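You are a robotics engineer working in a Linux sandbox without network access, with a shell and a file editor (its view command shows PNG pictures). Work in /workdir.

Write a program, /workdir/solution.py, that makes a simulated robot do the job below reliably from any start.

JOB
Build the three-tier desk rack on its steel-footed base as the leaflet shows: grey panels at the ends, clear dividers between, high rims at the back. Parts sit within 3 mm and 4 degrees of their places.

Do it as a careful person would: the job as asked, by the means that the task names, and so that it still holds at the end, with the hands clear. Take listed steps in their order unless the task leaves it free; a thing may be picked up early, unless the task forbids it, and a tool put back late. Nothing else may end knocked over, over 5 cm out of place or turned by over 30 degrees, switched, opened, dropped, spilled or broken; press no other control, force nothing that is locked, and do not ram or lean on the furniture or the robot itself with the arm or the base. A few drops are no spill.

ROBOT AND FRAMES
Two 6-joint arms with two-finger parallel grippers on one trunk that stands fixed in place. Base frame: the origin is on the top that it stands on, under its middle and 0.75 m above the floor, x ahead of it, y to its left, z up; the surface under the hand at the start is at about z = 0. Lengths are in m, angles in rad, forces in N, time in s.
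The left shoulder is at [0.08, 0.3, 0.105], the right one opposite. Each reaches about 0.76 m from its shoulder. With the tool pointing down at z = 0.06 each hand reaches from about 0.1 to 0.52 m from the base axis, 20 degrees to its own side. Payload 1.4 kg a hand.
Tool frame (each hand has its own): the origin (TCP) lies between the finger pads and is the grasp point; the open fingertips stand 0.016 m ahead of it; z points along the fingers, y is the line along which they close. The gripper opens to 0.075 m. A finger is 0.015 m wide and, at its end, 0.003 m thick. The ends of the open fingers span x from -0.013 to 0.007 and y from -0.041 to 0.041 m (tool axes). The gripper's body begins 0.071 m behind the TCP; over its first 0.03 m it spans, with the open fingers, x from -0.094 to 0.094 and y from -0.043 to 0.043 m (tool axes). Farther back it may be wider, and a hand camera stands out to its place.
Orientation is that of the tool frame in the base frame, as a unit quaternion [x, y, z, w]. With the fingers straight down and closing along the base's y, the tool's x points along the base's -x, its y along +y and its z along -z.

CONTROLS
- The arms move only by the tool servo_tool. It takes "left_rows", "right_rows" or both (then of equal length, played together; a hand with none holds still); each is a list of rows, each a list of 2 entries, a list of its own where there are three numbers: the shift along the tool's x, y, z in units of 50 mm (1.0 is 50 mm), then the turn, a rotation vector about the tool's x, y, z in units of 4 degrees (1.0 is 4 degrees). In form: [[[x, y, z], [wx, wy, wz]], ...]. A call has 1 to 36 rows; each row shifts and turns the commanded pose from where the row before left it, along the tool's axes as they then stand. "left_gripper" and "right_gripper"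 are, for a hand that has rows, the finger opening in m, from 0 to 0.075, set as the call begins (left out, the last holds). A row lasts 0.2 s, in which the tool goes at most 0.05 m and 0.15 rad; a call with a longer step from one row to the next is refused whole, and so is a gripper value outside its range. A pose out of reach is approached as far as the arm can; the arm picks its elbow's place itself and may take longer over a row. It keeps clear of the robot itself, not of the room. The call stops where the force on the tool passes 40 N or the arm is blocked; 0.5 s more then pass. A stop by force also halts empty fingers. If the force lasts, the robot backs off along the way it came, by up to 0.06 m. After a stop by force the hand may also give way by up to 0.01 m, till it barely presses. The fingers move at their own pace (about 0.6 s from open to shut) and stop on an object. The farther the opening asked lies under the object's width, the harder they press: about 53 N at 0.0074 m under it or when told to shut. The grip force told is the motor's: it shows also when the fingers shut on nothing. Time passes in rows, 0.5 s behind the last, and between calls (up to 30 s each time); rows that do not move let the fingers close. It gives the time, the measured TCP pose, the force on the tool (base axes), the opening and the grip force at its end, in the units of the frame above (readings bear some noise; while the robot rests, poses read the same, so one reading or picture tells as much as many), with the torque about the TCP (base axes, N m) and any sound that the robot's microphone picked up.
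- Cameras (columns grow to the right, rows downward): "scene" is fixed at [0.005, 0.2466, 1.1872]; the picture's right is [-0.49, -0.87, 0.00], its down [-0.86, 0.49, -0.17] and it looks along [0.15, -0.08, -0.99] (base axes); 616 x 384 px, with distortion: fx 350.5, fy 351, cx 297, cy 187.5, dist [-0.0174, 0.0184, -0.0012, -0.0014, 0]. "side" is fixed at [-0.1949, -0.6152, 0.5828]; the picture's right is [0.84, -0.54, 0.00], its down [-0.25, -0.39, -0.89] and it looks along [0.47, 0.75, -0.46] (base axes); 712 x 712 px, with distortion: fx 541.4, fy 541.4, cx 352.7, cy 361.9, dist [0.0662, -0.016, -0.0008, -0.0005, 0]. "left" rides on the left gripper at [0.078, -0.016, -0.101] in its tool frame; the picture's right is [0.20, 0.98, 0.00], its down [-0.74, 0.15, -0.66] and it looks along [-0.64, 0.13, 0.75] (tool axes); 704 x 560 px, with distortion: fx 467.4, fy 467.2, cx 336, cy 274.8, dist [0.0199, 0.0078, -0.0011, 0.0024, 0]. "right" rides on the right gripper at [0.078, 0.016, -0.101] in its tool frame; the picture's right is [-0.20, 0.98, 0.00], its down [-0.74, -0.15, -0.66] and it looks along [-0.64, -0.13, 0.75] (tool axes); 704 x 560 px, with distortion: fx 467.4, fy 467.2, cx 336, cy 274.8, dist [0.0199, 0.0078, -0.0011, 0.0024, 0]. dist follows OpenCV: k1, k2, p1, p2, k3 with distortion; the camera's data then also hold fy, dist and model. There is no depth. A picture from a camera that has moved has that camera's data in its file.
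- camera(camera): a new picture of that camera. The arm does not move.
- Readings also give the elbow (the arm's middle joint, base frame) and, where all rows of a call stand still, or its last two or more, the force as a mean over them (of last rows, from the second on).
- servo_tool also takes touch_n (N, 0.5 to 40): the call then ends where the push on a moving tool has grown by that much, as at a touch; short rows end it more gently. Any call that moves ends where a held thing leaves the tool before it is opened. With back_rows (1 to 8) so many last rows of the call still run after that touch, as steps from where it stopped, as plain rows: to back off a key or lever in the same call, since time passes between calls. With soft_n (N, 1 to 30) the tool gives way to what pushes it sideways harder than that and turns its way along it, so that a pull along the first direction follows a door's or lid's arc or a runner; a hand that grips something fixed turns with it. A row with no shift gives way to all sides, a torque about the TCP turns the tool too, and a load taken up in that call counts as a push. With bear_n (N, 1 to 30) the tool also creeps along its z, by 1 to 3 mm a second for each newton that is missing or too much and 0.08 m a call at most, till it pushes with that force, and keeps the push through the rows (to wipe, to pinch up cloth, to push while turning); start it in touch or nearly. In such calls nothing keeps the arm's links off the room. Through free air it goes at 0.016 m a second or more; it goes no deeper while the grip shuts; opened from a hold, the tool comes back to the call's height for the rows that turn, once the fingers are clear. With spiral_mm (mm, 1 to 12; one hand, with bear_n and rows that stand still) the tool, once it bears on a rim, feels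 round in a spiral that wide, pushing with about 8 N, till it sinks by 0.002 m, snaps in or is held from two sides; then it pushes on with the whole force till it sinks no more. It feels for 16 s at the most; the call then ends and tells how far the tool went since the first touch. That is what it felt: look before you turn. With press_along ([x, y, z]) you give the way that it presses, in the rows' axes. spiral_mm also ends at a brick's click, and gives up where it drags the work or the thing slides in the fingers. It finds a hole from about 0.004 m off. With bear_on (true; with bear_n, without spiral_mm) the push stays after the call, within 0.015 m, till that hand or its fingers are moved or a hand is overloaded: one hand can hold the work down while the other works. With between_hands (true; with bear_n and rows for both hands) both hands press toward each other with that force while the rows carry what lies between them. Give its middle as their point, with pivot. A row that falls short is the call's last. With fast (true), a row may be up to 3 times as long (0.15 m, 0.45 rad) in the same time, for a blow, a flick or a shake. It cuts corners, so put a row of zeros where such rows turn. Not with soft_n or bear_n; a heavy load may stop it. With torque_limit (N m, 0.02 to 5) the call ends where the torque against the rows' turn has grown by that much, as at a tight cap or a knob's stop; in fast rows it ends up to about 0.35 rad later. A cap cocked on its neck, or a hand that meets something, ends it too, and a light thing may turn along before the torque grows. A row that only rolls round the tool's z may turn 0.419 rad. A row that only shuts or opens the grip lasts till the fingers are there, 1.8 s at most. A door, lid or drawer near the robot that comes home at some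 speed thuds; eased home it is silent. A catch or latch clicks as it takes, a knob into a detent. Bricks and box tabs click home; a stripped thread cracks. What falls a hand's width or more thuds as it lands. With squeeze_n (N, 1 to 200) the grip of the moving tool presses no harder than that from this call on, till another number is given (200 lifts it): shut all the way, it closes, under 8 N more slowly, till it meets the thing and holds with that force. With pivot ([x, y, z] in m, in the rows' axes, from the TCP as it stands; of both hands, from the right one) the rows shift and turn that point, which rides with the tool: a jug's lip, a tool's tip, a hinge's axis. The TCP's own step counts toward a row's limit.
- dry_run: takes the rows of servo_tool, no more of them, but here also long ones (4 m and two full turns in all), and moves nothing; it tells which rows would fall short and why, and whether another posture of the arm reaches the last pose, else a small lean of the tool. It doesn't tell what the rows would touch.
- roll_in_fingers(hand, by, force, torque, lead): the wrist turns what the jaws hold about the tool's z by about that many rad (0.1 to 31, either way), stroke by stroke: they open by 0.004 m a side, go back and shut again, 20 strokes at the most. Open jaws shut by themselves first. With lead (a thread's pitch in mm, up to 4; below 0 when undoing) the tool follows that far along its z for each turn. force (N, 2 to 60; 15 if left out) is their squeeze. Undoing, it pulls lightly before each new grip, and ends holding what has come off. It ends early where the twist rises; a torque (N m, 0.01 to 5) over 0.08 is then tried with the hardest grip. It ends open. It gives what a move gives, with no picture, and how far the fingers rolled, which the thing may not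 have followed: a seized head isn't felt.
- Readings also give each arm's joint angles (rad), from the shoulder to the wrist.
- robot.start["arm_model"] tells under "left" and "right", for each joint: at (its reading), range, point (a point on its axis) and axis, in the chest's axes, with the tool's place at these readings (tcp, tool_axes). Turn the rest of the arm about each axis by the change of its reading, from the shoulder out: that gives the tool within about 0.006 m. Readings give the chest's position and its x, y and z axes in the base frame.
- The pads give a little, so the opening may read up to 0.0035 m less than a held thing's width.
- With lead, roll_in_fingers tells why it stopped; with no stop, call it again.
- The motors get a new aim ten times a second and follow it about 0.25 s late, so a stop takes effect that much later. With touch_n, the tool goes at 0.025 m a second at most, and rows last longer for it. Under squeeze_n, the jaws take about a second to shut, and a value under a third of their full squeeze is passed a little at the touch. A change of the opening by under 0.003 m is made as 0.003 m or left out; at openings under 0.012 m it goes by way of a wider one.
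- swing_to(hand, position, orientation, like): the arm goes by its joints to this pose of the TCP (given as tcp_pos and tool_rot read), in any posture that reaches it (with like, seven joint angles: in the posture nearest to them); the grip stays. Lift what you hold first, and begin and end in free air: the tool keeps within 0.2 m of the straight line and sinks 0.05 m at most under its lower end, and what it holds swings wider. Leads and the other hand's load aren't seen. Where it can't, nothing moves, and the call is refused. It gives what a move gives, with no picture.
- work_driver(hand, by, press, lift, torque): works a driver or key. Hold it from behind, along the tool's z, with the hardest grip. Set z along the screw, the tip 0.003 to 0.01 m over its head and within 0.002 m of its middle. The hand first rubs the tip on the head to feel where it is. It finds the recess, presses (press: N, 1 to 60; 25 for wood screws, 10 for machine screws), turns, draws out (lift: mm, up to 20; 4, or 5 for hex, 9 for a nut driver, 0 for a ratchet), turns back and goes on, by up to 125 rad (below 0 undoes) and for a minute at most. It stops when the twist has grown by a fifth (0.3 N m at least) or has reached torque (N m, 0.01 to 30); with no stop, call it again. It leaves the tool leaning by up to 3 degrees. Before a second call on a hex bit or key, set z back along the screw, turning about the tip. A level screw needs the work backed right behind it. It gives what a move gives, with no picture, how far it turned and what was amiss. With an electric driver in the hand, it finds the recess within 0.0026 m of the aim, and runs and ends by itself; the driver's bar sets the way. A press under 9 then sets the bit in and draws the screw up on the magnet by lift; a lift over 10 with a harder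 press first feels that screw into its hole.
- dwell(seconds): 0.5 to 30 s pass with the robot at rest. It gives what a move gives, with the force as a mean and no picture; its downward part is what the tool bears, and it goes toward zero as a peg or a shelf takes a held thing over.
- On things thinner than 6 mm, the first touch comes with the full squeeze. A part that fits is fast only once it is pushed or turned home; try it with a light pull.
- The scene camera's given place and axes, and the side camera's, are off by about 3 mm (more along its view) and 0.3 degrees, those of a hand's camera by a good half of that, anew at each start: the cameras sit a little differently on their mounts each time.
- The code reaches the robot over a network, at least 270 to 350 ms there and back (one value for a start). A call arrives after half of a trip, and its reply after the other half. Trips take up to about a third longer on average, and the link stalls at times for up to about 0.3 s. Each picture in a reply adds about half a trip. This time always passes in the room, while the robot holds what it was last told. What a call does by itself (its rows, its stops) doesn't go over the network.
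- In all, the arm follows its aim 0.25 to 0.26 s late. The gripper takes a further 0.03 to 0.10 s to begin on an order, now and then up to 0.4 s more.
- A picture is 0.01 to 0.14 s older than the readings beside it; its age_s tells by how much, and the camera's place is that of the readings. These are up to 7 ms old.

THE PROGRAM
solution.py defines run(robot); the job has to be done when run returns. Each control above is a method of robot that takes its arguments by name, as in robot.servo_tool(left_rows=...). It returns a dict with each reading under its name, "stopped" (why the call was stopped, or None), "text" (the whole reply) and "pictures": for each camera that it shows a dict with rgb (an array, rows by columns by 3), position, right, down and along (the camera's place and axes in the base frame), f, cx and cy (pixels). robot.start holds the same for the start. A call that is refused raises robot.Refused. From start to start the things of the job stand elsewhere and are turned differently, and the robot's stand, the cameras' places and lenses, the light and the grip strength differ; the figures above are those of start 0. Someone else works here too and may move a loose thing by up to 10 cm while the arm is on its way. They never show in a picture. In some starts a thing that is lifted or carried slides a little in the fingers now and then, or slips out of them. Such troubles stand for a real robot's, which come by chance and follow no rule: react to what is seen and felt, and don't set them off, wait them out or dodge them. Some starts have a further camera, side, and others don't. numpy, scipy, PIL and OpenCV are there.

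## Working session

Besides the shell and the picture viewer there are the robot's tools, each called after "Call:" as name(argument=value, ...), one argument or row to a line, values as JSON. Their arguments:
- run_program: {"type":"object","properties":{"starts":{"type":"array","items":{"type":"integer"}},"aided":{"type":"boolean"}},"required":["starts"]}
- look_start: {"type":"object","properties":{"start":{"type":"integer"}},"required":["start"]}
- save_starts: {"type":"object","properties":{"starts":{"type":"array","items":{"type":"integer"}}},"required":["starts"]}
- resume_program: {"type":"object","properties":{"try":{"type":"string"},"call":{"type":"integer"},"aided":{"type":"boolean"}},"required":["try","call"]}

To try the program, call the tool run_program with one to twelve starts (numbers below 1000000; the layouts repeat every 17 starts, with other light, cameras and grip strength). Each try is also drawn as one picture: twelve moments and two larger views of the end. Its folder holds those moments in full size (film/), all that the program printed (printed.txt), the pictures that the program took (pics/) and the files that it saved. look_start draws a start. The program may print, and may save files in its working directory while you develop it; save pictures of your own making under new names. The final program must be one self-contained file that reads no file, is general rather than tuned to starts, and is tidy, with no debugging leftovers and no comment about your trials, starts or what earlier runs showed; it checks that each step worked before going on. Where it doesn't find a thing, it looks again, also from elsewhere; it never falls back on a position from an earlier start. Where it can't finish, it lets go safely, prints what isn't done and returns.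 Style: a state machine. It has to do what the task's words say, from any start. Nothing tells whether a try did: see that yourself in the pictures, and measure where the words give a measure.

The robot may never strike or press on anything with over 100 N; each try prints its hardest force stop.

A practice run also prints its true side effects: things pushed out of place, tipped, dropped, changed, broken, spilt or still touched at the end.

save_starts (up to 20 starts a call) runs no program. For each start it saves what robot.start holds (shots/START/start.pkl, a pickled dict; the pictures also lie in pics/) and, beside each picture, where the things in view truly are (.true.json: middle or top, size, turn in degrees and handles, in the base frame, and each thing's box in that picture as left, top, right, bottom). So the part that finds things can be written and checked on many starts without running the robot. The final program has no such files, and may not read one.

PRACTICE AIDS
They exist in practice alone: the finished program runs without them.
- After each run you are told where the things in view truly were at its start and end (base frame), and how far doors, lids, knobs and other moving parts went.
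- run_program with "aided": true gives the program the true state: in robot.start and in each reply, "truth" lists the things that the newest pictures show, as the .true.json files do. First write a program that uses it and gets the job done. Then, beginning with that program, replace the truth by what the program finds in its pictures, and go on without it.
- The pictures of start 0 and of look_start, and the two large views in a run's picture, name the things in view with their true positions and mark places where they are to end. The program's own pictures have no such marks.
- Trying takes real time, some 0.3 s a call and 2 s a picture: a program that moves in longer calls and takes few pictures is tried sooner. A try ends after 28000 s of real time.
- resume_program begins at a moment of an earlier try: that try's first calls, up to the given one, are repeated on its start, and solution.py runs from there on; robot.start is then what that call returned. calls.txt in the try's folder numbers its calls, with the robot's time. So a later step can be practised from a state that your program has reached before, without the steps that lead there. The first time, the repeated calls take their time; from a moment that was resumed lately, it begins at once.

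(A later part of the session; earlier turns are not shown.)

```bash
cd /workdir && cat src/a_geometry.py src/b_shapes.py src/c_vision.py
```

```text
"""Builds the three-tier desk rack with two soft, coarsely calibrated arms.

Edge models of the parts are fitted to the camera pictures, and one Kalman filter holds
the places of the parts together with the errors of the arms and cameras. A planner picks
grips that reach both ends of each move, and a state machine works through the leaflet.
Poses are 4x4 matrices; lengths are in m and angles in rad.
"""
import contextlib
import itertools

import cv2
import numpy as np
from numpy.linalg import inv, norm
from scipy.sparse.csgraph import dijkstra
from scipy.spatial import ConvexHull
from scipy.spatial.transform import Rotation

X, Y, Z = np.eye(3)
DEG = np.pi / 180
SIDES = ("left", "right")


# ---------------------------------------------------------------- poses

def frame(shift=(0, 0, 0), turn=(0, 0, 0)):
    """Pose from a shift and a rotation vector; both may be stacks."""
    shift, turn = np.broadcast_arrays(np.asarray(shift, float), np.asarray(turn, float))
    pose = np.zeros(shift.shape[:-1] + (4, 4))
    matrices = Rotation.from_rotvec(turn.reshape(-1, 3).copy()).as_matrix()
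    pose[..., :3, :3] = matrices.reshape(turn.shape + (3,))
    pose[..., :3, 3] = shift
    pose[..., 3, 3] = 1
    return pose


def about(axis, angle):
    """A turn, or a stack of turns, about X, Y or Z."""
    i, j = (axis.argmax() + np.array([1, 2])) % 3
    pose = np.tile(np.eye(4), np.shape(angle) + (1, 1))
    pose[..., i, i] = pose[..., j, j] = np.cos(angle)
    pose[..., j, i] = np.sin(angle)
    pose[..., i, j] = -pose[..., j, i]
    return pose


def twist(pose):
    """Shift and rotation vector of a pose, as six numbers."""
    return np.r_[pose[:3, 3], Rotation.from_matrix(pose[:3, :3]).as_rotvec()]


def untwist(six):
    return frame(six[..., :3], six[..., 3:])


def carry(pose, points):
    return np.asarray(points) @ np.swapaxes(pose[..., :3, :3], -1, -2) + pose[..., None, :3, 3]


def adjoint(pose):
    """Takes a small twist from a pose's own frame to the frame that the pose is given in."""
    turn, shift = pose[:3, :3], pose[:3, 3]
    return np.block([[turn, np.cross(shift, turn.T).T], [np.zeros((3, 3)), turn]])


def heading(pose):
    return np.arctan2(pose[..., 1, 0], pose[..., 0, 0])


def wrap(angle):
    return (angle + np.pi) % (2 * np.pi) - np.pi


def lift(pose, height):
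    return frame(np.multiply.outer(height, Z)) @ pose


def unit(vector):
    return vector / (norm(vector, axis=-1, keepdims=True) + 1e-12)


def sigmas(mm, degrees):
    return np.r_[np.broadcast_to(mm, 3) / 1000, np.broadcast_to(degrees, 3) * DEG]


def spread_of(sigma, pivot=np.eye(4)):
    return adjoint(pivot) * sigma ** 2 @ adjoint(pivot).T


# ---------------------------------------------------------------- the arms' build

ROOTS = {"left": frame([0.06, 0.3, 0.105]), "right": frame([0.06, -0.3, 0.105])}
READ_SIGN = {"left": np.array([-1, 1, 1, 1, 1, 1]), "right": np.array([1, 1, 1, 1, -1, -1])}
SHOULDER, UPPER_ARM, FOREARM, FOREARM_BEND, WRIST = 0.02, 0.264, 0.2522, 1.8107, 0.0743
AXES = np.array([Z, Y, Y, Y, X, Z])
FOREARM_END = FOREARM * np.array([np.cos(FOREARM_BEND), 0, np.sin(FOREARM_BEND)])
LINKS = [frame(), frame(SHOULDER * X), frame(UPPER_ARM * Z), frame(FOREARM_END, -np.pi * Y),
         frame(-WRIST * Z), frame()]
DOWN = about(Y, np.pi)
FLANGE = DOWN @ frame([0.0441, 0, 0.1659])
LOW = np.array([-2.58, -1.536, 0.035, -1.536, -1.536, -2.059])
HIGH = np.array([2.58, 2.059, 3.054, 1.536, 1.536, 2.059])
USEFUL_LOW = np.array([-2.58, -0.9, 0.5, -1.536, -1.536, -2.059])


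def link_poses(root, joints):
    """Poses of the six links and of the tool."""
    pose, poses = root, []
    for j in range(6):
        pose = pose @ LINKS[j] @ about(AXES[j], joints[..., j])
        poses.append(pose)
    return poses + [pose @ FLANGE]


def tool_pose(root, joints):
    return link_poses(root, joints)[-1]


def joint_twists(root, joints):
    """One column for each joint: the twist that it gives, in the base frame."""
    poses = link_poses(root, joints)
    return np.transpose([adjoint(pose)[:, 3:] @ axis for pose, axis in zip(poses, AXES)])


def solve_joints(root, tool):
    """Joint angles with the elbow up; far outside the limits where the pose is out of reach."""
    flange = inv(root) @ tool @ inv(FLANGE)
    x, y, z = np.moveaxis(flange[..., :3, 3], -1, 0)
    q1 = np.arctan2(y, x)
    m = about(Z, -q1) @ flange
    lean = np.arctan2(m[..., 0, 2], m[..., 2, 2])
    out, up = np.hypot(x, y) - SHOULDER + WRIST * np.sin(lean), z + WRIST * np.cos(lean)
    span = np.hypot(out, up)
    cosine = (UPPER_ARM ** 2 + span ** 2 - FOREARM ** 2) / (2 * UPPER_ARM * span)
    q2 = np.arctan2(out, up) - np.arccos(np.clip(cosine, -1, 1))
    rise = np.arctan2(up - UPPER_ARM * np.cos(q2), out - UPPER_ARM * np.sin(q2))
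    q3 = np.where(abs(cosine) < 1, FOREARM_BEND - rise - q2, -9)
    q5 = np.arcsin(np.clip(-m[..., 1, 2], -1, 1))
    q6 = np.arctan2(m[..., 1, 0], m[..., 1, 1])
    return np.stack([q1, q2, q3, lean + np.pi - q2 - q3, q5, q6], -1)


def balls(start, end, radius, count):
    return np.c_[np.linspace(start, end, count), np.full(count, radius)]


LINK_BALLS = [
    balls((0, 0, -0.07), (0.018, 0, 0), 0.052, 3),
    np.r_[balls((0, 0, 0.05), (-0.01, 0, 0.21), 0.041, 5), [(-0.013, 0, 0.255, 0.062)]],
    np.r_[balls((-0.079, 0, 0.035), (-0.04, 0, 0.2), 0.039, 5), [(-0.065, 0, 0.243, 0.052)]],
    balls((0, 0, -0.055), (0.075, 0, -0.071), 0.037, 3),
    balls((0, 0, 0), (0, 0, -0.028), 0.033, 2),
    balls((0, 0, -0.045), (0, 0, -0.065), 0.031, 2),
]
BALLS_TO_SHOULDER, BALLS_TO_ELBOW, BALLS_TO_WRIST, _, _, BALLS_TO_HAND = np.cumsum(
    [len(link) for link in LINK_BALLS])
FINGER_BALLS = np.vstack([
    balls((0.004, 0.002, 0.014), (-0.005, 0.002, 0.014), 0.002, 2),
    balls((0.003, 0.003, 0.004), (-0.012, 0.003, 0.004), 0.003, 3),
    balls((0.001, 0.005, -0.008), (-0.02, 0.005, -0.008), 0.005, 3),
    balls((-0.002, 0.009, -0.024), (-0.028, 0.009, -0.024), 0.009, 3),
    balls((-0.006, 0.013, -0.044), (-0.04, 0.013, -0.044), 0.013, 3),
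    balls((-0.006, 0.013, -0.062), (-0.082, 0.013, -0.074), 0.013, 5),
])
BODY_BALLS = np.vstack([balls((-0.008, y, -0.08), (-0.08, y, -0.084), 0.015, 4)
                        for y in (-0.032, 0, 0.032)])


def hand_balls(mount, opening):
    """Balls (x, y, z, radius) that stand for the gripper and its camera, in the tool frame."""
    finger = FINGER_BALLS + [0, opening / 2, 0, 0]
    camera = carry(mount, [(0, 0, -0.008)])[0]
    return np.vstack([finger, finger * [1, -1, 1, 1], BODY_BALLS, [np.r_[camera, 0.017]],
                      balls((-0.01, 0, -0.115), camera, 0.01, 5)])


def place_balls(pose, local):
    centres = carry(pose, local[:, :3])
    radii = np.broadcast_to(local[:, 3:], centres.shape[:-1] + (1,))
    return np.concatenate([centres, radii], -1)


def finger_hulls(opening):
    """Corner points of convex pieces that cover the gripper as its own camera sees it."""
    tip = [(6, 0, 16), (-7, 0, 16), (6, 3, 16), (6, 0, -9), (5, 9, -8), (-25, 0, -9)]
    blade = [(6, 0, -9), (5, 9, -8), (-25, 0, -9), (6, 0, -70), (5, 27, -44), (5, 27, -70),
             (-55, 0, -50), (-55, 26, -60), (-94, 0, -66), (-94, 26, -70)]
    slide = list(itertools.product((6, -20), (-35, 26), (-63, -80)))
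    body = np.array(list(itertools.product((6, -94), (-45, 45), (-70, -110)))) / 1000
    tip, blade, slide = (np.array(p) / 1000 + opening / 2 * Y for p in (tip, blade, slide))
    return [tip, tip * [1, -1, 1], blade, blade * [1, -1, 1], slide, body]


POLE_BALLS = np.r_[balls((0, 0, 0.02), (0, 0, 0.08), 0.05, 2),
                   balls((-0.02, 0, 0.12), (-0.16, 0, 0.5), 0.028, 12), [(-0.13, 0, 0.55, 0.04)]]


# ---------------------------------------------------------------- the parts' shapes (in mm)

class Shape:
    """Solid boxes, and points along the edges with the two faces that meet there; the fine
    edges, of slots and vents, lie within one face."""

    def __init__(self, edges, boxes, black=False, spacing=2.5):
        start, end, face_a, face_b, dark = (np.array(column, float) for column in zip(*edges))
        counts = np.maximum(1, norm(end - start, axis=1) // spacing - 1).astype(int)
        edge = np.repeat(np.arange(len(edges)), counts)
        along = np.concatenate([np.arange(1, n + 1) / (n + 1) for n in counts])[:, None]
        self.points = (start[edge] + (end - start)[edge] * along) / 1000
        self.steps = ((end - start) / (counts[:, None] + 1))[edge] / 1000
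        self.face_a, self.face_b, self.dark = face_a[edge], face_b[edge], dark[edge]
        self.black, self.fine = np.full(len(edge), black), (self.face_a == self.face_b).all(1)
        self.boxes = np.sort(np.array(boxes, float), axis=1) / 1000


def edge(start, end, face_a, face_b, dark=(0, 0, 0)):
    return start, end, face_a, face_b, dark


SLOTS = (-124.4, -36.2, 124.4)
HOLDER_SLOTS = 44 * (np.arange(6) - 2.5)
FOOT = 8


def tray_shape(footed):
    """A shelf or the base: origin under the middle of the plastic, +y toward the high rim."""
    x, y, rim, floor, wall, inner = 150, 51.9, 49.2, 27.7, 43.2, 46
    edges = [edge((-x, y, rim), (x, y, rim), Y, Z), edge((-x, inner, rim), (x, inner, rim), -Y, Z),
             edge((-x, y, 0), (x, y, 0), Y, -Z), edge((-x, -y, 0), (x, -y, 0), -Y, -Z),
             edge((-x, -y, floor - 0.4), (x, -y, floor - 0.4), -Y, Z)]
    boxes = [[(-x, inner, 0), (x, y, rim)], [(-x, -y, 0), (x, inner, floor)]]
    for s in (-1, 1):
        a, b, out = s * x, s * (x - 4.4), s * X
        edges += [edge((a, inner, rim), (a, y, rim), out, Z), edge((a, y, 0), (a, y, rim), out, Y),
                  edge((a, inner, wall), (a, inner, rim), out, -Y),
                  edge((a, -inner, wall), (a, inner, wall), out, Z),
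                  edge((b, -inner, wall), (b, inner, wall), -out, Z),
                  edge((a, -inner, wall), (b, -inner, wall), -Y, Z),
                  edge((a, -inner, floor), (a, -inner, wall), out, -Y),
                  edge((b, -inner, floor), (b, -inner, wall), -out, -Y),
                  edge((a, -y, 0), (a, y, 0), out, -Z), edge((a, -y, 0), (a, -y, floor), out, -Y),
                  edge((a, -y, floor), (a, -inner, floor), out, Z)]
        boxes.append([(a, -inner, 0), (b, inner, wall)])
        for slot in SLOTS:
            lip = slot + s * 4.45
            edges += [edge((lip, -inner, floor), (lip, inner, floor), Z, Z, -out),
                      edge((slot, -inner, floor), (lip, -inner, floor), Z, Z, Y)]
        for vent in np.r_[-99.8 + 12.83 * np.arange(4), -11.5 + 12.83 * np.arange(9)]:
            side, end, reach = vent + s * 2.27, vent + s * 6, s * 24.8 - 3.1
            edges += [edge((side - 6, -27.9, floor), (side + 6, 21.7, floor), Z, Z),
                      edge((end - 2.27, reach, floor), (end + 2.27, reach, floor), Z, Z)]
    if footed:
        boxes.append([(-155, -57, -FOOT), (155, 57, 0)])
    return Shape(edges, boxes, black=True)


def panel_shape():
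    """A panel or divider: origin in its middle, x across its thickness, both ends tapered."""
    t, w, h, tip_t, tip_w, tip_h = 3.05, 45.6, 45.9, 2.35, 42.65, 49
    edges = []
    for s, u in itertools.product((-1, 1), repeat=2):
        face, flank = s * X + 0.25 * u * Z, s * Y + u * Z
        edges += [edge((s * t, u * w, -h), (s * t, u * w, h), s * X, u * Y),
                  edge((s * tip_t, -tip_w, u * tip_h), (s * tip_t, tip_w, u * tip_h), face, u * Z),
                  edge((-tip_t, s * tip_w, u * tip_h), (tip_t, s * tip_w, u * tip_h), flank, u * Z),
                  edge((-t, s * w, u * h), (t, s * w, u * h), flank, s * Y)]
        edges += [edge((s * t, v * w, u * h), (s * tip_t, v * tip_w, u * tip_h), face, v * Y + u * Z)
                  for v in (-1, 1)]
    return Shape(edges, [[(-t, -w, -h), (t, w, h)],
                         [(-tip_t, -tip_w, -tip_h), (tip_t, tip_w, tip_h)]])


def holder_shape():
    """The slotted block that the panels come in: origin on the table under its middle."""
    x, y, top, edges = 128, 40, 25, []
    for s in (-1, 1):
        for z, face in ((0, -Z), (top, Z)):
            edges += [edge((-x, s * y, z), (x, s * y, z), s * Y, face),
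                      edge((s * x, -y, z), (s * x, y, z), s * X, face)]
        for lip in HOLDER_SLOTS + s * 3.25:
            edges.append(edge((lip, -y, top), (lip, y, top), Z, Z, -s * X))
        for t in (-1, 1):
            edges.append(edge((s * x, t * y, 0), (s * x, t * y, top), s * X, t * Y))
            edges += [edge((lip, t * y, 6), (lip, t * y, top), t * Y, t * Y, -s * X)
                      for lip in HOLDER_SLOTS + s * 3.25]
    return Shape(edges, [[(-x, -y, 0), (x, y, top)]])


def leaflet_shape():
    """The leaning card: origin on the table under its middle, printed face toward -y."""
    x, foot, top, height = 210, -96, 60, 265
    front = np.array([0, -height, top - foot]) / 300
    corners = np.array([(-x, foot, 0), (x, foot, 0), (x, top, height), (-x, top, height)])
    edges = [edge(corners[i - 1], corners[i], front, -front) for i in range(4)]
    boxes = [[(-x, foot + (top - foot) * i / 6, 0), (x, -foot, height * (i + 1) / 6)]
             for i in range(6)]
    return Shape(edges, boxes, spacing=6)


SHELF, BASE = tray_shape(footed=False), tray_shape(footed=True)
PANEL, HOLDER, LEAFLET = panel_shape(), holder_shape(), leaflet_shape()
HOLDER_PLACES = [frame([slot / 1000, 0, 0.055]) for slot in HOLDER_SLOTS]
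SEATS = [frame([slot / 1000, 0, 0.061]) for slot in SLOTS]
NEXT_TIER = frame([0, 0, 0.102])


# ---------------------------------------------------------------- fitting shapes to pictures

EDGE_CONTRAST, COARSE_PIXEL = 0.035, 0.0042


def camera_pose(data):
    u, _, v = np.linalg.svd(np.transpose([data["right"], data["down"], data["along"]]))
    pose = frame(data["position"])
    pose[:3, :3] = u @ v
    return pose


def blocked(eye, points, boxes, near=0.0, far=0.999, shrink=2e-4):
    """Whether the line from the eye (0) through each point (1) meets a box from near to far."""
    ray = (points - eye)[:, None]
    ray = np.where(abs(ray) < 1e-9, 1e-9, ray)
    a, b = (boxes[:, 0] + shrink - eye) / ray, (boxes[:, 1] - shrink - eye) / ray
    enter, leave = np.minimum(a, b).max(2), np.maximum(a, b).min(2)
    return ((enter < leave) & (enter < far) & (leave > near)).any(1)


class Picture:
    """One picture with its lens; `robot_depth` tells where the robot is in the way."""

    def __init__(self, name, data):
        self.name, self.rgb = name, np.ascontiguousarray(data["rgb"])
        self.focus = np.array([data["f"], data.get("fy", data["f"])], float)
        self.centre = np.array([data["cx"], data["cy"]], float)
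        self.distortion = np.array(data.get("dist", np.zeros(5)), float)
        self.given_pose = camera_pose(data)
        smooth = cv2.GaussianBlur(self.rgb.astype(np.float32), (0, 0), 0.7)
        self.log = cv2.GaussianBlur(np.log(smooth + 15), (0, 0), 0.5)
        self.eye, self.robot_depth, self.maps = None, None, None

    def project(self, points):
        x, y = np.moveaxis(points[..., :2] / np.maximum(points[..., 2:], 1e-4), -1, 0)
        k1, k2, p1, p2, k3 = self.distortion
        r = np.minimum(x * x + y * y, 2)
        bent = np.stack([x * k + 2 * p1 * x * y + p2 * (r + 2 * x * x),
                         y * k + p1 * (r + 2 * y * y) + 2 * p2 * x * y], -1)
        return np.clip(bent * self.focus + self.centre, -2e4, 2e4)

    def ray(self, pixel):
        return unit(np.r_[(pixel - self.centre) / self.focus, 1])

    def lookup(self, image, pixels):
        height, width = image.shape[:2]
        return image[np.clip(pixels[..., 1].round(), 0, height - 1).astype(int),
                     np.clip(pixels[..., 0].round(), 0, width - 1).astype(int)]

    def shows(self, points):
        return (points[..., 2] > 0.02) & (
            points[..., 2] < self.lookup(self.robot_depth, self.project(points)))

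    def cover(self, hulls, spheres):
        """Marks the robot, given as convex pieces and balls in the camera's frame."""
        pieces = [(hull[:, 2].min(), hull) for hull in hulls]
        angles = np.arange(12)[:, None] * np.pi / 6
        for centre, radius in zip(spheres[:, :3], spheres[:, 3]):
            across = unit(np.cross(centre, Z + 0.01 * X))
            rim = centre + 1.04 * radius * (np.cos(angles) * across
                                            + np.sin(angles) * unit(np.cross(centre, across)))
            if unit(rim)[:, 2].max() > 0.6:
                pieces.append((centre[2] - radius, np.maximum(unit(rim), [-1, -1, 0.1])))
        depth = np.full(self.rgb.shape[:2], 99, np.float32)
        for near, points in sorted(pieces, key=lambda piece: -piece[0]):
            cv2.fillConvexPoly(depth, cv2.convexHull(np.int32(self.project(points))), float(near))
        grow = 17 if self.name in SIDES else 7
        depth = cv2.erode(depth, cv2.getStructuringElement(cv2.MORPH_ELLIPSE, (grow, grow)))
        self.robot_depth = np.pad(depth[3:-3, 3:-3], 3)

    def edge_maps(self):
        """Half-size maps of edge strength: 16 directions, then 8 of either sign."""
        if self.maps is None:
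            grey = cv2.GaussianBlur(self.log.mean(2), (0, 0), 1)
            gx, gy = cv2.Sobel(grey, -1, 1, 0) / 8, cv2.Sobel(grey, -1, 0, 1) / 8
            size = np.hypot(gx, gy) + 1e-9
            strength = size ** 2 / (size ** 2 + EDGE_CONTRAST ** 2)
            maps = []
            for angle in np.arange(16) * np.pi / 8:
                match = np.maximum((gx * np.cos(angle) + gy * np.sin(angle)) / size, 0) ** 8
                spread = cv2.dilate(np.float32(strength * match), np.ones((3, 3)))
                maps.append(np.uint8(250 * cv2.GaussianBlur(spread, (0, 0), 1.5)[::2, ::2]))
            maps = np.r_[maps, np.maximum(maps[:8], maps[8:]) // 5 * 4]
            maps[:, self.robot_depth[::2, ::2] < 0.12] = 50
            self.maps = np.pad(maps, ((0, 0), (70, 70), (70, 70)), constant_values=50)
        return self.maps


class Outline:
    """The edge points of some shapes that a picture should show, for one pose of them.

    `parts` and `screens` are lists of (shape, pose): the first in the frame that `pose`
    takes to the camera's, the second, which only hide things, in the camera's own.
    """

    def __init__(self, picture, parts, pose, screens):
        self.picture, self.pose = picture, pose
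        placed = [(shape, pose @ place) for shape, place in parts]
        columns = []
        for shape, at in placed:
            eye, seen = inv(at)[:3, 3], carry(at, shape.points)
            a = ((eye - shape.points) * shape.face_a).sum(1) > 0
            b = ((eye - shape.points) * shape.face_b).sum(1) > 0
            blurred = shape.fine & (norm(eye) > COARSE_PIXEL * picture.focus[0])
            i = np.flatnonzero((a | b) & ~blurred & picture.shows(seen))
            for other, there in placed + screens:
                back = inv(there)
                i = i[~blocked(back[:3, 3], carry(back, seen[i]), other.boxes,
                               shrink=2e-4 if there is at else -5e-4)]
            dark = shape.dark[i].copy()
            rim = shape.black[i] & (a ^ b)[i] & ~blocked(eye, shape.points[i], shape.boxes, 1.001, 9)
            dark[rim] = -(shape.face_a + shape.face_b)[i][rim]
            columns.append(np.c_[seen[i], shape.steps[i] @ at[:3, :3].T, dark @ at[:3, :3].T])
        self.points, steps, dark = np.split(np.vstack(columns), 3, axis=1)
        self.pixels = picture.project(self.points)
        along = (picture.project(self.points + 0.1 * steps) - self.pixels) * 10
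        self.weight = np.minimum(norm(along, axis=1) / 4, 1.5)
        self.along = unit(along)
        self.normal = self.along[:, ::-1] * [-1, 1]
        toward_dark = picture.project(self.points + 1e-4 * dark) - self.pixels
        self.polarity = -np.sign((toward_dark * self.normal).sum(1))

    def search(self, spread):
        """For each point: offset to the likeliest edge, its certainty, and the match in place."""
        reach = int(2.5 * spread + 2)
        steps = np.arange(-reach, reach + 1.0)
        grid = (self.pixels[:, None, None] + self.normal[:, None, None] * steps[:, None, None]
                + self.along[:, None, None] * np.array([[-2], [0], [2]]))
        grid = np.float32(grid).reshape(len(grid), -1, 2)
        profile = cv2.remap(self.picture.log, grid, None, cv2.INTER_LINEAR,
                            borderMode=cv2.BORDER_REPLICATE).reshape(len(grid), -1, 3, 3).mean(2)
        slope = (profile[:, 2:] - profile[:, :-2]) / 2
        size = np.sqrt((slope ** 2).mean(2))
        a, b, c = size[:, :-2], size[:, 1:-1], size[:, 2:]
        offset = steps[2:-2] + np.clip((a - c) / 2 / np.minimum(a - 2 * b + c, -1e-9), -0.5, 0.5)
        strength = np.where((b >= a) & (b > c), b * b / (b * b + EDGE_CONTRAST ** 2), 0)
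        strength *= np.where(slope.sum(2)[:, 1:-1] * self.polarity[:, None] < 0, 0.15, 1)
        odds = strength ** 2 * np.exp(-0.5 * (offset / spread) ** 2)
        best = np.arange(len(odds)), odds.argmax(1)
        match = (strength * np.exp(-0.5 * (offset / 1.2) ** 2)).max(1)
        return offset[best], odds[best] / (odds.sum(1) + 0.1), match

    def jacobian(self):
        """Pixels along each normal for a small twist of the shapes."""
        scaled, depth = self.normal * self.picture.focus, self.points[:, 2:]
        rate = np.c_[scaled, -(scaled * self.points[:, :2]).sum(1, keepdims=True) / depth] / depth
        rate = rate @ self.pose[:3, :3]
        return np.c_[rate, np.cross(carry(inv(self.pose), self.points), rate)]

    def best_shift(self, reach):
        """Score and turn of the camera for the best shift of the whole outline."""
        direction = np.round(np.arctan2(*self.normal.T[::-1]) / (np.pi / 8)).astype(int)
        layer = np.where(self.polarity == 0, 16 + direction % 8,
                         (direction + 8 * (self.polarity < 0)) % 16)
        maps, r = self.picture.edge_maps(), int(reach) // 2
        total = np.zeros((2 * r + 1, 2 * r + 1), np.float32)
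        cells = np.round(self.pixels / 2).astype(int) + 70
        for (u, v), k, weight in zip(cells[::2], layer[::2], self.weight[::2]):
            total += np.float32(weight) * maps[k, v - r:v + r + 1, u - r:u + r + 1]
        v, u = np.unravel_index(total.argmax(), total.shape)
        middle = self.pixels.mean(0)
        shifted = middle + 2 * np.array([u - r, v - r])
        turn = np.cross(self.picture.ray(middle), self.picture.ray(shifted))
        return total.max() / (self.weight[::2].sum() + 20), frame(turn=turn)


class Fit:
    """The best pose of some shapes in a picture, given a guess and its covariance."""

    def __init__(self, picture, parts, guess, covariance, screens, rng):
        self.pose, self.score, self.support, self.information = guess, 0.0, 0.0, np.zeros((6, 6))
        self.guess, self.prior = guess, inv(covariance)
        self.outline = lambda pose: Outline(picture, parts, pose, screens)
        first = self.outline(guess)
        self.expected, self.least_support = first.weight.sum(), 20
        if self.expected < 8:
            return
        jacobian = first.jacobian()
        doubt = np.sqrt(np.percentile(((jacobian @ covariance) * jacobian).sum(1), 75))
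        self.least_support = 20 + 2 * min(doubt, 60)
        starts = [guess]
        if doubt > 2:
            tries = rng.multivariate_normal(np.zeros(6), covariance, int(min(4 + 2 * doubt, 36)))
            starts += self.rough(first, tries, np.clip(3.5 * doubt, 10, 130))
        for start in starts:
            self.refine(start, (4, 3, 2, 1.5, 1, 1) if doubt > 1.5 else (2, 1.5, 1, 1))

    def found(self):
        return self.score > 0.45 and self.support > self.least_support

    def evidence(self):
        return self.found() * self.support * (self.score - 0.4)

    def missing(self):
        """Whether the shapes should have been plain to see, and are not."""
        return self.expected > 3 * self.least_support and not self.found()

    def slacken(self, spread):
        """Weighs the picture anew, as if the guess had been that much less sure."""
        pull = (self.prior + self.information) @ twist(inv(self.guess) @ self.pose)
        self.prior = inv(inv(self.prior) + spread)
        self.pose = self.guess @ untwist(np.linalg.solve(self.prior + self.information, pull))

    def rough(self, first, tries, reach):
        middle, found = first.points.mean(0), []
        for change in np.vstack([np.zeros(6), tries]):
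            pose = self.guess @ untwist(change)
            moved = carry(pose @ inv(self.guess), [middle])[0]
            pose = frame(turn=np.cross(unit(moved), unit(middle))) @ pose
            outline = self.outline(pose)
            if outline.weight.sum() >= 8:
                score, turn = outline.best_shift(reach)
                found.append((score, turn @ pose))
        return [pose for _, pose in sorted(found, key=lambda item: -item[0])[:5]]

    def refine(self, pose, spreads):
        for spread in spreads:
            outline = self.outline(pose)
            if outline.weight.sum() < 8:
                return
            offset, certainty, match = outline.search(spread)
            jacobian = outline.jacobian()
            weighted = jacobian.T * certainty * outline.weight / (1 + spread) ** 2
            information = weighted @ jacobian
            pull = weighted @ offset - self.prior @ twist(inv(self.guess) @ pose)
            pose = pose @ untwist(np.linalg.solve(information + self.prior, pull))
        change = twist(inv(self.guess) @ pose)
        support = match @ outline.weight
        score = support / (outline.weight.sum() + 5) - 0.004 * change @ self.prior @ change
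        if score > self.score:
            self.pose, self.score, self.support, self.information = pose, score, support, information
```

```bash
cd /workdir && cat src/d_world.py src/e_arm.py
```

```text
# ---------------------------------------------------------------- what is believed

class Trouble(Exception):
    """A step did not go as planned."""


class Thing:
    """Something with a pose relative to a parent: another thing, an arm or (None) the room."""

    def __init__(self, world, name, shape, pose, sigma, parent=None):
        self.world, self.name, self.shape = world, name, shape
        self.slot, self.grey = world.enlist(self, 6), None
        self.put(pose, sigma, parent)

    def put(self, pose, sigma, parent=None):
        self.pose, self.parent = pose, parent
        self.world.reset(self.slot, sigma)

    def loosen(self, sigma, pivot=np.eye(4)):
        """Allows for an unseen motion, along and about the axes of a pivot in the thing's frame."""
        self.world.covariance[self.slot, self.slot] += spread_of(sigma, pivot)

    def corners(self):
        low, high = self.shape.boxes[:, 0].min(0), self.shape.boxes[:, 1].max(0)
        return np.array(list(itertools.product(*zip(low, high))))

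    def nudge(self, change):
        self.pose = self.pose @ untwist(change)

    def where(self):
        return self.parent.where() @ self.pose if self.parent else self.pose

    def sensitivity(self):
        """The twist of this thing in the base frame for a change of the filter's state."""
        rates = self.parent.sensitivity() if self.parent else np.zeros((6, self.world.size))
        rates[:, self.slot] = adjoint(self.where())
        return rates

    def move_under(self, parent, sigma):
        """Gives the thing another parent and leaves it where it is."""
        self.put(inv(parent.where()) @ self.where() if parent else self.where(), sigma, parent)

    def rest(self):
        """Takes it as known that the thing stands level on what is under it."""
        level = self.world.level(self.pose[None, :3, 3])[0] if self.shape is SHELF else 0
        height = self.pose[2, 3] + self.corners()[0, 2] - level
        miss = np.r_[-height, np.cross(Z, self.pose[2, :3])[:2]]
        scale = np.array([1, 0.2, 0.2])
        self.world.narrow(np.eye(self.world.size)[self.slot][2:5] * scale[:, None], 0.0004, miss * scale)

    def root(self):
        return self.parent.root() if isinstance(self.parent, Thing) else self

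    def family(self):
        return [self] + [member for thing in self.world.parts if thing.parent is self
                         for member in thing.family()]


class World:
    """The Kalman filter over all things, cameras and arms."""

    def __init__(self, robot):
        self.robot, self.rng = robot, np.random.default_rng(0)
        self.covariance, self.size, self.members = np.zeros((0, 0)), 0, []
        self.parts, self.lost = [], []
        self.arms = {side: Arm(self, side) for side in SIDES}
        self.cameras = {}
        for name, data in robot.start["pictures"].items():
            arm = self.arms.get(name)
            pose, sigma = ((arm.mount, sigmas([1.5, 1.5, 2], 0.2)) if arm else
                           (camera_pose(data), sigmas([3, 3, 8], 0.35)))
            self.cameras[name] = Thing(self, name, None, pose, sigma, arm)

    @property
    def things(self):
        """The parts whose places are known."""
        missing = [member for thing in self.lost for member in thing.family()]
        return [thing for thing in self.parts if thing not in missing]

    def level(self, points, inset=0.0, gone=()):
        """Height of the table under some points or, over the holder once it is empty, of that."""
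        heights = np.zeros(len(points))
        for holder in self.things:
            if holder.shape is HOLDER and set(holder.family()[1:]) <= set(gone):
                local, top = carry(inv(holder.where()), points), holder.corners()[-1]
                heights[(abs(local) < top - inset)[:, :2].all(1)] = top[2]
        return heights

    def enlist(self, member, count):
        self.covariance = np.pad(self.covariance, (0, count))
        self.members.append(member)
        self.size += count
        return slice(self.size - count, self.size)

    def reset(self, slot, sigma):
        self.covariance[slot, :] = self.covariance[:, slot] = 0
        self.covariance[slot, slot] = np.diag(sigma ** 2)

    def correct(self, change):
        self.covariance = (self.covariance + self.covariance.T) / 2
        for member in self.members:
            member.nudge(change[member.slot])

    def narrow(self, rates, sigma, miss=(0, 0, 0)):
        """Takes it as known, give or take sigma, what three functions of the errors come to."""
        spread = self.covariance @ rates.T
        gain = spread @ inv(rates @ spread + sigma ** 2 * np.eye(3))
        self.covariance -= gain @ spread.T
        self.correct(gain @ miss)

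    def add(self, *arguments):
        self.parts.append(Thing(self, *arguments))
        return self.parts[-1]

    def picture(self, name):
        picture = Picture(name, self.robot.camera(camera=name)["pictures"][name])
        if name in self.arms:
            arm = self.arms[name]
            arm.moved_to(solve_joints(arm.nominal, picture.given_pose @ inv(arm.mount)))
        self.cover(picture, self.cameras[name].where())
        return picture

    def cover(self, picture, eye, alone=False):
        hulls, spheres, picture.eye = [], [POLE_BALLS], eye
        for side, arm in self.arms.items():
            spheres.append(arm.balls(arm.joints()))
            if side == picture.name:
                back, mirror = inv(self.cameras[side].pose), [1, 1 if side == "left" else -1, 1]
                hulls = [carry(back, hull * mirror) for hull in finger_hulls(arm.width)]
                spheres[-1] = spheres[-1][:BALLS_TO_ELBOW - 2]
        picture.cover(hulls, place_balls(inv(eye), np.vstack(spheres)[:0 if alone else None]))

    def staging(self, eye, things):
        """For an Outline of some things: their shapes, the first one's pose, all other shapes."""
        at = things[0].where()
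        parts = [(thing.shape, inv(at) @ thing.where()) for thing in things]
        screens = [(other.shape, inv(eye) @ other.where())
                   for other in self.things if other not in things]
        return parts, inv(eye) @ at, screens

    def fit(self, picture, things, slack=None):
        """Fits things, as one rigid body with the first, to a picture."""
        camera, lead = self.cameras[picture.name], things[0]
        parts, guess, screens = self.staging(camera.where(), things)
        rates = adjoint(inv(lead.where())) @ (lead.sensitivity() - camera.sensitivity())
        ray = inv(guess)[:3, 3]
        pixel = norm(ray) / picture.focus[0]
        noise = np.diag(sigmas(0.2 + 0.5 * norm(ray), 0.1 + 100 * pixel) ** 2) * len(things)
        noise[:3, :3] += np.outer(ray, ray) * (0.003 ** 2 + (3 * pixel) ** 2)
        if slack is not None:
            noise += spread_of(*slack)
        covariance = rates @ self.covariance @ rates.T + noise
        fit = Fit(picture, parts, guess, covariance, screens, self.rng)
        fit.rates = rates
        return fit

    def accept(self, fit):
        gain = self.covariance @ fit.rates.T @ fit.prior
        self.covariance -= gain @ (inv(fit.prior) - inv(fit.prior + fit.information)) @ gain.T
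        self.correct(gain @ twist(inv(fit.guess) @ fit.pose))

    def see(self, picture, things, slack=None):
        """Fits things and learns from it; with slack, (sigma, pivot), they may have shifted."""
        fit = self.fit(picture, things)
        if slack is not None and fit.score < 0.75:
            wide = self.fit(picture, things, slack)
            if wide.found() and wide.score > fit.score and wide.support > 1.1 * fit.support + 10:
                things[0].loosen(*slack)
                fit = wide
        if fit.found():
            self.accept(fit)
        return fit

    def bear_on(self, picture):
        """Finds a camera's bearings from all things on the table at once."""
        things = [thing for thing in self.things if not isinstance(thing.parent, Arm)]
        if things:
            fit = self.fit(picture, things, (sigmas(4, 0.7), np.eye(4)))
            if fit.found() and fit.score > 0.52:
                self.accept(fit)

    def doubt(self, thing, other):
        """Standard deviations, along a thing's axes, of its corners as seen from another thing."""
        rates = adjoint(inv(thing.where())) @ (thing.sensitivity() - other.sensitivity())
        rates = np.array([adjoint(frame(-corner))[:3] for corner in thing.corners()]) @ rates
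        return np.sqrt(((rates @ self.covariance) * rates).sum(2).max(0))


# ---------------------------------------------------------------- moving one arm

WIDE_OPEN = 0.075
STIFFNESS = np.array([80, 80, 80, 20, 10, 10])
PLAY = np.array([5.5, 3, 3, 4.5, 9, 7.5]) / 1000
JITTER = np.array([1, 1.5, 1.5, 2, 2, 2]) / 1000
BACKLASH = np.array([0.28, 0, 0, 0, 0.1, 0.05]) * DEG
LINK_MASSES = [(1, 1.2, (0, 0, 0.13)), (2, 1.0, (-0.04, 0, 0.12)), (3, 0.45, (0.02, 0, -0.04)),
               (4, 0.4, (0, 0, -0.02)), (6, 0.6, (-0.035, 0, -0.085))]
WEIGHTS = {PANEL: (0.06, (0, 0, 0)), SHELF: (0.2, (0, 0.005, 0.02)), BASE: (0.65, (0, 0, 0))}
OFFSET_SIGMA = np.array([2, 2, 3, 3, 3, 3]) * DEG
SAG_SIGMA = np.array([0.01, 0.1, 0.2, 1, 1, 1]) * DEG
SLACK_SIGMA = np.array([0.2, 0.2, 0.2, 0.3, 0.3, 0.3]) * DEG
TYPICAL_JOINTS = np.array([(pan, *rest, 0, 0) for pan in (-0.7, 0.7)
                           for rest in ((0.1, 2, 1.1), (0.9, 1.2, 1))])
JOINT_COST = np.array([1.5, 1.5, 1.2, 0.8, 0.8, 0.6])
JOINT_SETS = np.array(list(itertools.product((0.0, 1.0), repeat=6)))


def weight_torques(root, joints, masses):
    poses, torque = link_poses(root, joints), np.zeros(6)
    for link, mass, centre in masses:
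        point = carry(poses[link], [centre])[0]
        for j in range(min(link + 1, 6)):
            moment = np.cross(point - poses[j][:3, 3], -9.8 * mass * Z)
            torque[j] += moment @ poses[j][:3, :3] @ AXES[j]
    return torque


class Friction:
    """Learns how far each joint's aim has to lead: a bias, and a share of the usual play."""

    def __init__(self):
        self.state = np.tile([0.0, 1.0], (6, 1))
        self.covariance = np.tile(np.diag([0.003, 0.3]) ** 2, (6, 1, 1))

    def lead(self, play):
        return self.state[:, 0] + self.state[:, 1] * play

    def forget(self, drift):
        self.covariance[:, 0, 0] += drift ** 2
        self.covariance[:, 1, 1] += 0.04 ** 2

    def learn(self, play, lead, known):
        rates = np.c_[np.ones(6), play] * known[:, None]
        spread = np.einsum("jab,jb->ja", self.covariance, rates)
        gain = spread / ((spread * rates).sum(1) + JITTER ** 2)[:, None]
        self.state += gain * np.clip(lead - self.lead(play), -0.01, 0.01)[:, None]
        self.state = np.clip(self.state, [-0.04, 0.3], [0.04, 2.5])
        self.covariance -= gain[:, :, None] * spread[:, None]


class Arm:
    """One arm. Its true joint angles are the read ones plus an offset, a sag under weight, a
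    backlash and a slack that changes as it moves; the read ones trail the aim by some play."""

    def __init__(self, world, side):
        self.world, self.side, self.nominal, start = world, side, ROOTS[side], world.robot.start
        self.foot = Thing(world, "foot", None, self.nominal, sigmas(6, 1))
        self.slot, self.errors = world.enlist(self, 24), np.r_[np.zeros(12), BACKLASH, np.zeros(6)]
        world.reset(self.slot, np.r_[OFFSET_SIGMA, SAG_SIGMA, 0.45 * BACKLASH, SLACK_SIGMA])
        self.friction, self.load, self.shunned = Friction(), None, np.full((1, 6), 9.0)
        self.way, self.flank = np.zeros((2, 6))
        for self.read in TYPICAL_JOINTS:
            world.narrow((adjoint(frame(-self.where()[:3, 3])) @ self.sensitivity())[:3], 0.025)
        tool = frame(start[f"{side}_tcp_pos"],
                     Rotation.from_quat(start[f"{side}_tool_rot"]).as_rotvec())
        self.lens = Picture(side, start["pictures"][side])
        self.mount = inv(tool) @ self.lens.given_pose
        self.read = solve_joints(self.nominal, tool)
        self.width, self.opening = start[f"{side}_width"], WIDE_OPEN
        self.aim, self.adrift = self.read.copy(), True

    @property
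    def other(self):
        return next(arm for arm in self.world.arms.values() if arm is not self)

    def payload(self):
        if self.load is None:
            return []
        mass, centre = WEIGHTS[self.load.shape]
        return [(6, mass, carry(self.load.pose, [centre])[0])]

    def torques(self, joints):
        return weight_torques(self.nominal, joints, LINK_MASSES + self.payload())

    def droop(self, joints):
        return weight_torques(self.nominal, joints, self.payload()) / STIFFNESS

    def play(self, joints):
        return PLAY + 0.18 * abs(self.torques(joints)) / STIFFNESS

    def error_terms(self, joints, flank):
        return np.c_[np.eye(6), np.diag(self.torques(joints)), np.diag(flank), np.eye(6)]

    def joints(self):
        return self.read + self.error_terms(self.read, self.flank) @ self.errors

    def tool(self, joints):
        return tool_pose(self.foot.pose, joints)

    def solve(self, tool):
        return solve_joints(self.foot.pose, tool)

    def as_read(self, joints):
        return joints - (self.joints() - self.read)

    def leeway(self, joints):
        """How far true joint angles are from the nearest limit."""
        read = self.as_read(joints)
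        return np.minimum(read - USEFUL_LOW, HIGH - read).min(-1)

    def shun(self, joints):
        """Notes a posture that has given trouble."""
        self.shunned = np.r_[self.shunned, [joints]]

    def from_shunned(self, joints):
        return norm((joints[..., None, :] - self.shunned) * JOINT_COST, axis=-1).min(-1)

    def where(self):
        return self.tool(self.joints())

    def sensitivity(self):
        rates = self.foot.sensitivity()
        rates[:, self.slot] = (joint_twists(self.foot.pose, self.joints())
                               @ self.error_terms(self.read, self.flank))
        return rates

    def nudge(self, change):
        self.errors += change
        self.errors[12:18] = np.maximum(self.errors[12:18], 0)

    def balls(self, joints, opening=None, as_read=False):
        """Balls that stand for the arm: where it truly is, or where the robot takes it to be."""
        hand = hand_balls(self.mount, self.width if opening is None else opening)
        poses = (link_poses(self.nominal, self.as_read(joints)) if as_read else
                 link_poses(self.foot.pose, joints))
        return np.concatenate([place_balls(*pair) for pair in zip(poses, LINK_BALLS + [hand])], -2)

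    def moved_to(self, read):
        """Takes a new reading; the farther the arm went, the less is known of its slack."""
        step = read - self.read
        kept = np.exp(-np.minimum(abs(step), 0.02) * 10 - norm(step) * 2)
        slack, covariance = slice(self.slot.stop - 6, self.slot.stop), self.world.covariance
        covariance[slack, :] *= kept[:, None]
        covariance[:, slack] *= kept
        covariance[slack, slack] += np.diag((1 - kept ** 2) * SLACK_SIGMA ** 2)
        self.errors[-6:] *= kept
        self.flank = np.clip(self.flank - step / np.maximum(self.errors[12:18], 0.001), -1, 1)
        self.read = read

    def take(self, reply, passed=()):
        angles = np.array(reply[f"{self.side}_joint angles"])[[0, 1, 3, 4, 5, 6]]
        self.width = reply[f"{self.side}_width"]
        stopped = reply["stopped"] or "out of reach" in reply["text"]
        for read in () if stopped else passed:
            self.moved_to(read)
        self.moved_to((angles - [0, 0, 0, 0, np.pi / 2, 0]) * READ_SIGN[self.side])
        if stopped:
            self.aim, self.way, self.adrift = self.read.copy(), np.zeros(6), True
        if self.load and not self.pinches():
            raise Trouble(f"the {self.load.name} has left the fingers")
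        if stopped:
            self.shun(self.joints())
            raise Trouble(f"the {self.side} arm stopped: {reply['stopped'] or 'out of reach'}")

    def pinches(self):
        return 0.003 < self.width < 0.009

    def anchor(self):
        """Makes the robot's commanded pose known again."""
        pose = tool_pose(self.nominal, self.aim)
        try:
            reply = self.world.robot.swing_to(
                hand=self.side, position=pose[:3, 3].tolist(),
                orientation=Rotation.from_matrix(pose[:3, :3]).as_quat().tolist())
        except self.world.robot.Refused:
            return
        self.adrift = False
        self.take(reply)

    def send(self, aims, rest=1, passed=()):
        """Plays joint aims as rows of the tool, and some still rows after them."""
        rows, last = [], tool_pose(self.nominal, self.aim)
        if self.adrift:
            self.anchor()
        for aim in aims:
            aim = np.clip(aim, LOW + 0.012, HIGH - 0.012)
            step = twist(inv(last) @ tool_pose(self.nominal, aim))
            count = int(max(norm(step[:3]) / 0.045, norm(step[3:]) / 0.14)) + 1
            for pose in tool_pose(self.nominal, np.linspace(self.aim, aim, count + 1)[1:]):
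                step, last = twist(inv(last) @ pose), pose
                rows.append([(step[:3] / 0.05).tolist(), (step[3:] / (4 * DEG)).tolist()])
            self.aim = aim
        rows += [[[0, 0, 0], [0, 0, 0]]] * rest
        for i in range(0, len(rows), 36):
            reply = self.world.robot.servo_tool(**{f"{self.side}_rows": rows[i:i + 36],
                                                   f"{self.side}_gripper": self.opening})
            self.take(reply, passed if i + 36 >= len(rows) else ())

    def follow(self, path, rest=1, free=True):
        """Moves through true joint angles, taking up the play wherever a joint turns back.
        `free` tells that nothing is touched, so that the friction can be learnt."""
        aims, reads, before, last, flank = [], [], self.read, self.joints(), self.flank
        lead, driven, offset = self.aim - before + self.droop(last), np.zeros(6, bool), last - before
        for joints in path:
            moves = abs(joints - last) > 0.0008
            self.way = np.where(moves, np.sign(joints - last), self.way)
            last, flank = np.where(moves, joints, last), np.where(moves, -self.way, flank)
            lead = np.where(moves, self.friction.lead(self.way * self.play(joints)), lead)
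            reads.append(last - self.error_terms(last - offset, flank) @ self.errors)
            aims.append(reads[-1] + lead - self.droop(joints))
            driven |= moves
        self.send(aims, rest, reads[:-3] if norm(reads[-1] - before) > 0.1 else ())
        self.friction.forget(0.0004 + 0.003 * min(norm(self.read - before), 1))
        if free:
            stuck = abs(self.read - before) < 0.0005
            lead = self.aim - self.read + self.droop(last) + 0.0015 * self.way * stuck
            self.friction.learn(self.way * self.play(last), lead, driven)

    def relax(self):
        """Stops pushing and bearing."""
        self.way = np.zeros(6)
        self.send([self.read + self.friction.lead(0) - self.droop(self.read)])

    def line(self, goal, step):
        """Joint angles along the straight way from where the tool is to a pose."""
        start = self.where()
        change = twist(inv(start) @ goal)
        count = int(max(norm(change[:3]), 0.25 * norm(change[3:])) / step) + 1
        shares = np.r_[np.arange(1, count), count - 0.25, count] / count
        path = self.solve(start @ untwist(np.outer(shares, change)))
        if not self.leeway(path).min() > -0.1:
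            raise Trouble(f"the {self.side} arm cannot reach")
        return path

    def thrifty(self, goal, pivot, tolerance):
        """Joint angles that come near a pose most surely: each joint that has to move, and more
        so one that has to turn back, adds an error of its own. The tolerance is that of a
        pivot in the tool's frame."""
        now, wanted = self.joints(), self.solve(goal)
        rates = adjoint(inv(goal @ pivot)) @ joint_twists(self.foot.pose, wanted)
        rates = np.r_[rates / tolerance[:, None], np.eye(6) / 0.04]
        steps = np.linalg.pinv(rates * JOINT_SETS[:, None]) @ rates @ (wanted - now) * JOINT_SETS
        jitter = JOINT_SETS * (JITTER + (steps * self.way <= 0) * (0.5 * JITTER + 0.25 * BACKLASH))
        cost = (norm((wanted - now - steps) @ rates.T, axis=1) ** 2
                + jitter ** 2 @ (rates ** 2).sum(0))
        return now + steps[cost.argmin()]

    def glide(self, goal, pivot, tolerance, step=0.01, rest=1, free=True):
        """Goes straight to a pose, with as few joints as will do."""
        now, end = self.joints(), self.thrifty(goal, pivot, tolerance)
        if abs(end - now).max() > 0.0008:
            self.follow(np.where(end == now, now, self.line(self.tool(end), step)), rest, free)

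    def settle(self, goal, pivot, tolerance, tries=3):
        """Glides to a pose, and corrects till the readings agree or tell of an obstacle."""
        for _ in range(tries):
            self.glide(goal, pivot, tolerance)
            miss = twist(inv(goal @ pivot) @ self.where() @ pivot)
            if (abs(miss) < tolerance).all() or norm(miss[:3]) > 0.009:
                break

    def bearing(self, force):
        """What each joint's aim has to add for a downward force through the middle of the load:
        so the load is pressed on without being tipped or pushed aside."""
        masses = [(6, force / 9.8, self.load.pose[:3, 3])]
        return weight_torques(self.nominal, self.joints(), masses) / STIFFNESS

    def press(self, goal, force):
        """Goes straight to a pose and presses down there."""
        path = self.line(goal, 0.003)
        self.follow(np.r_[path, path[-1] + np.outer([0.3, 0.6, 1], self.bearing(force))], 2, free=False)

    def set_fingers(self, opening, rows=3):
        self.opening = opening
        self.send([], rows)
```

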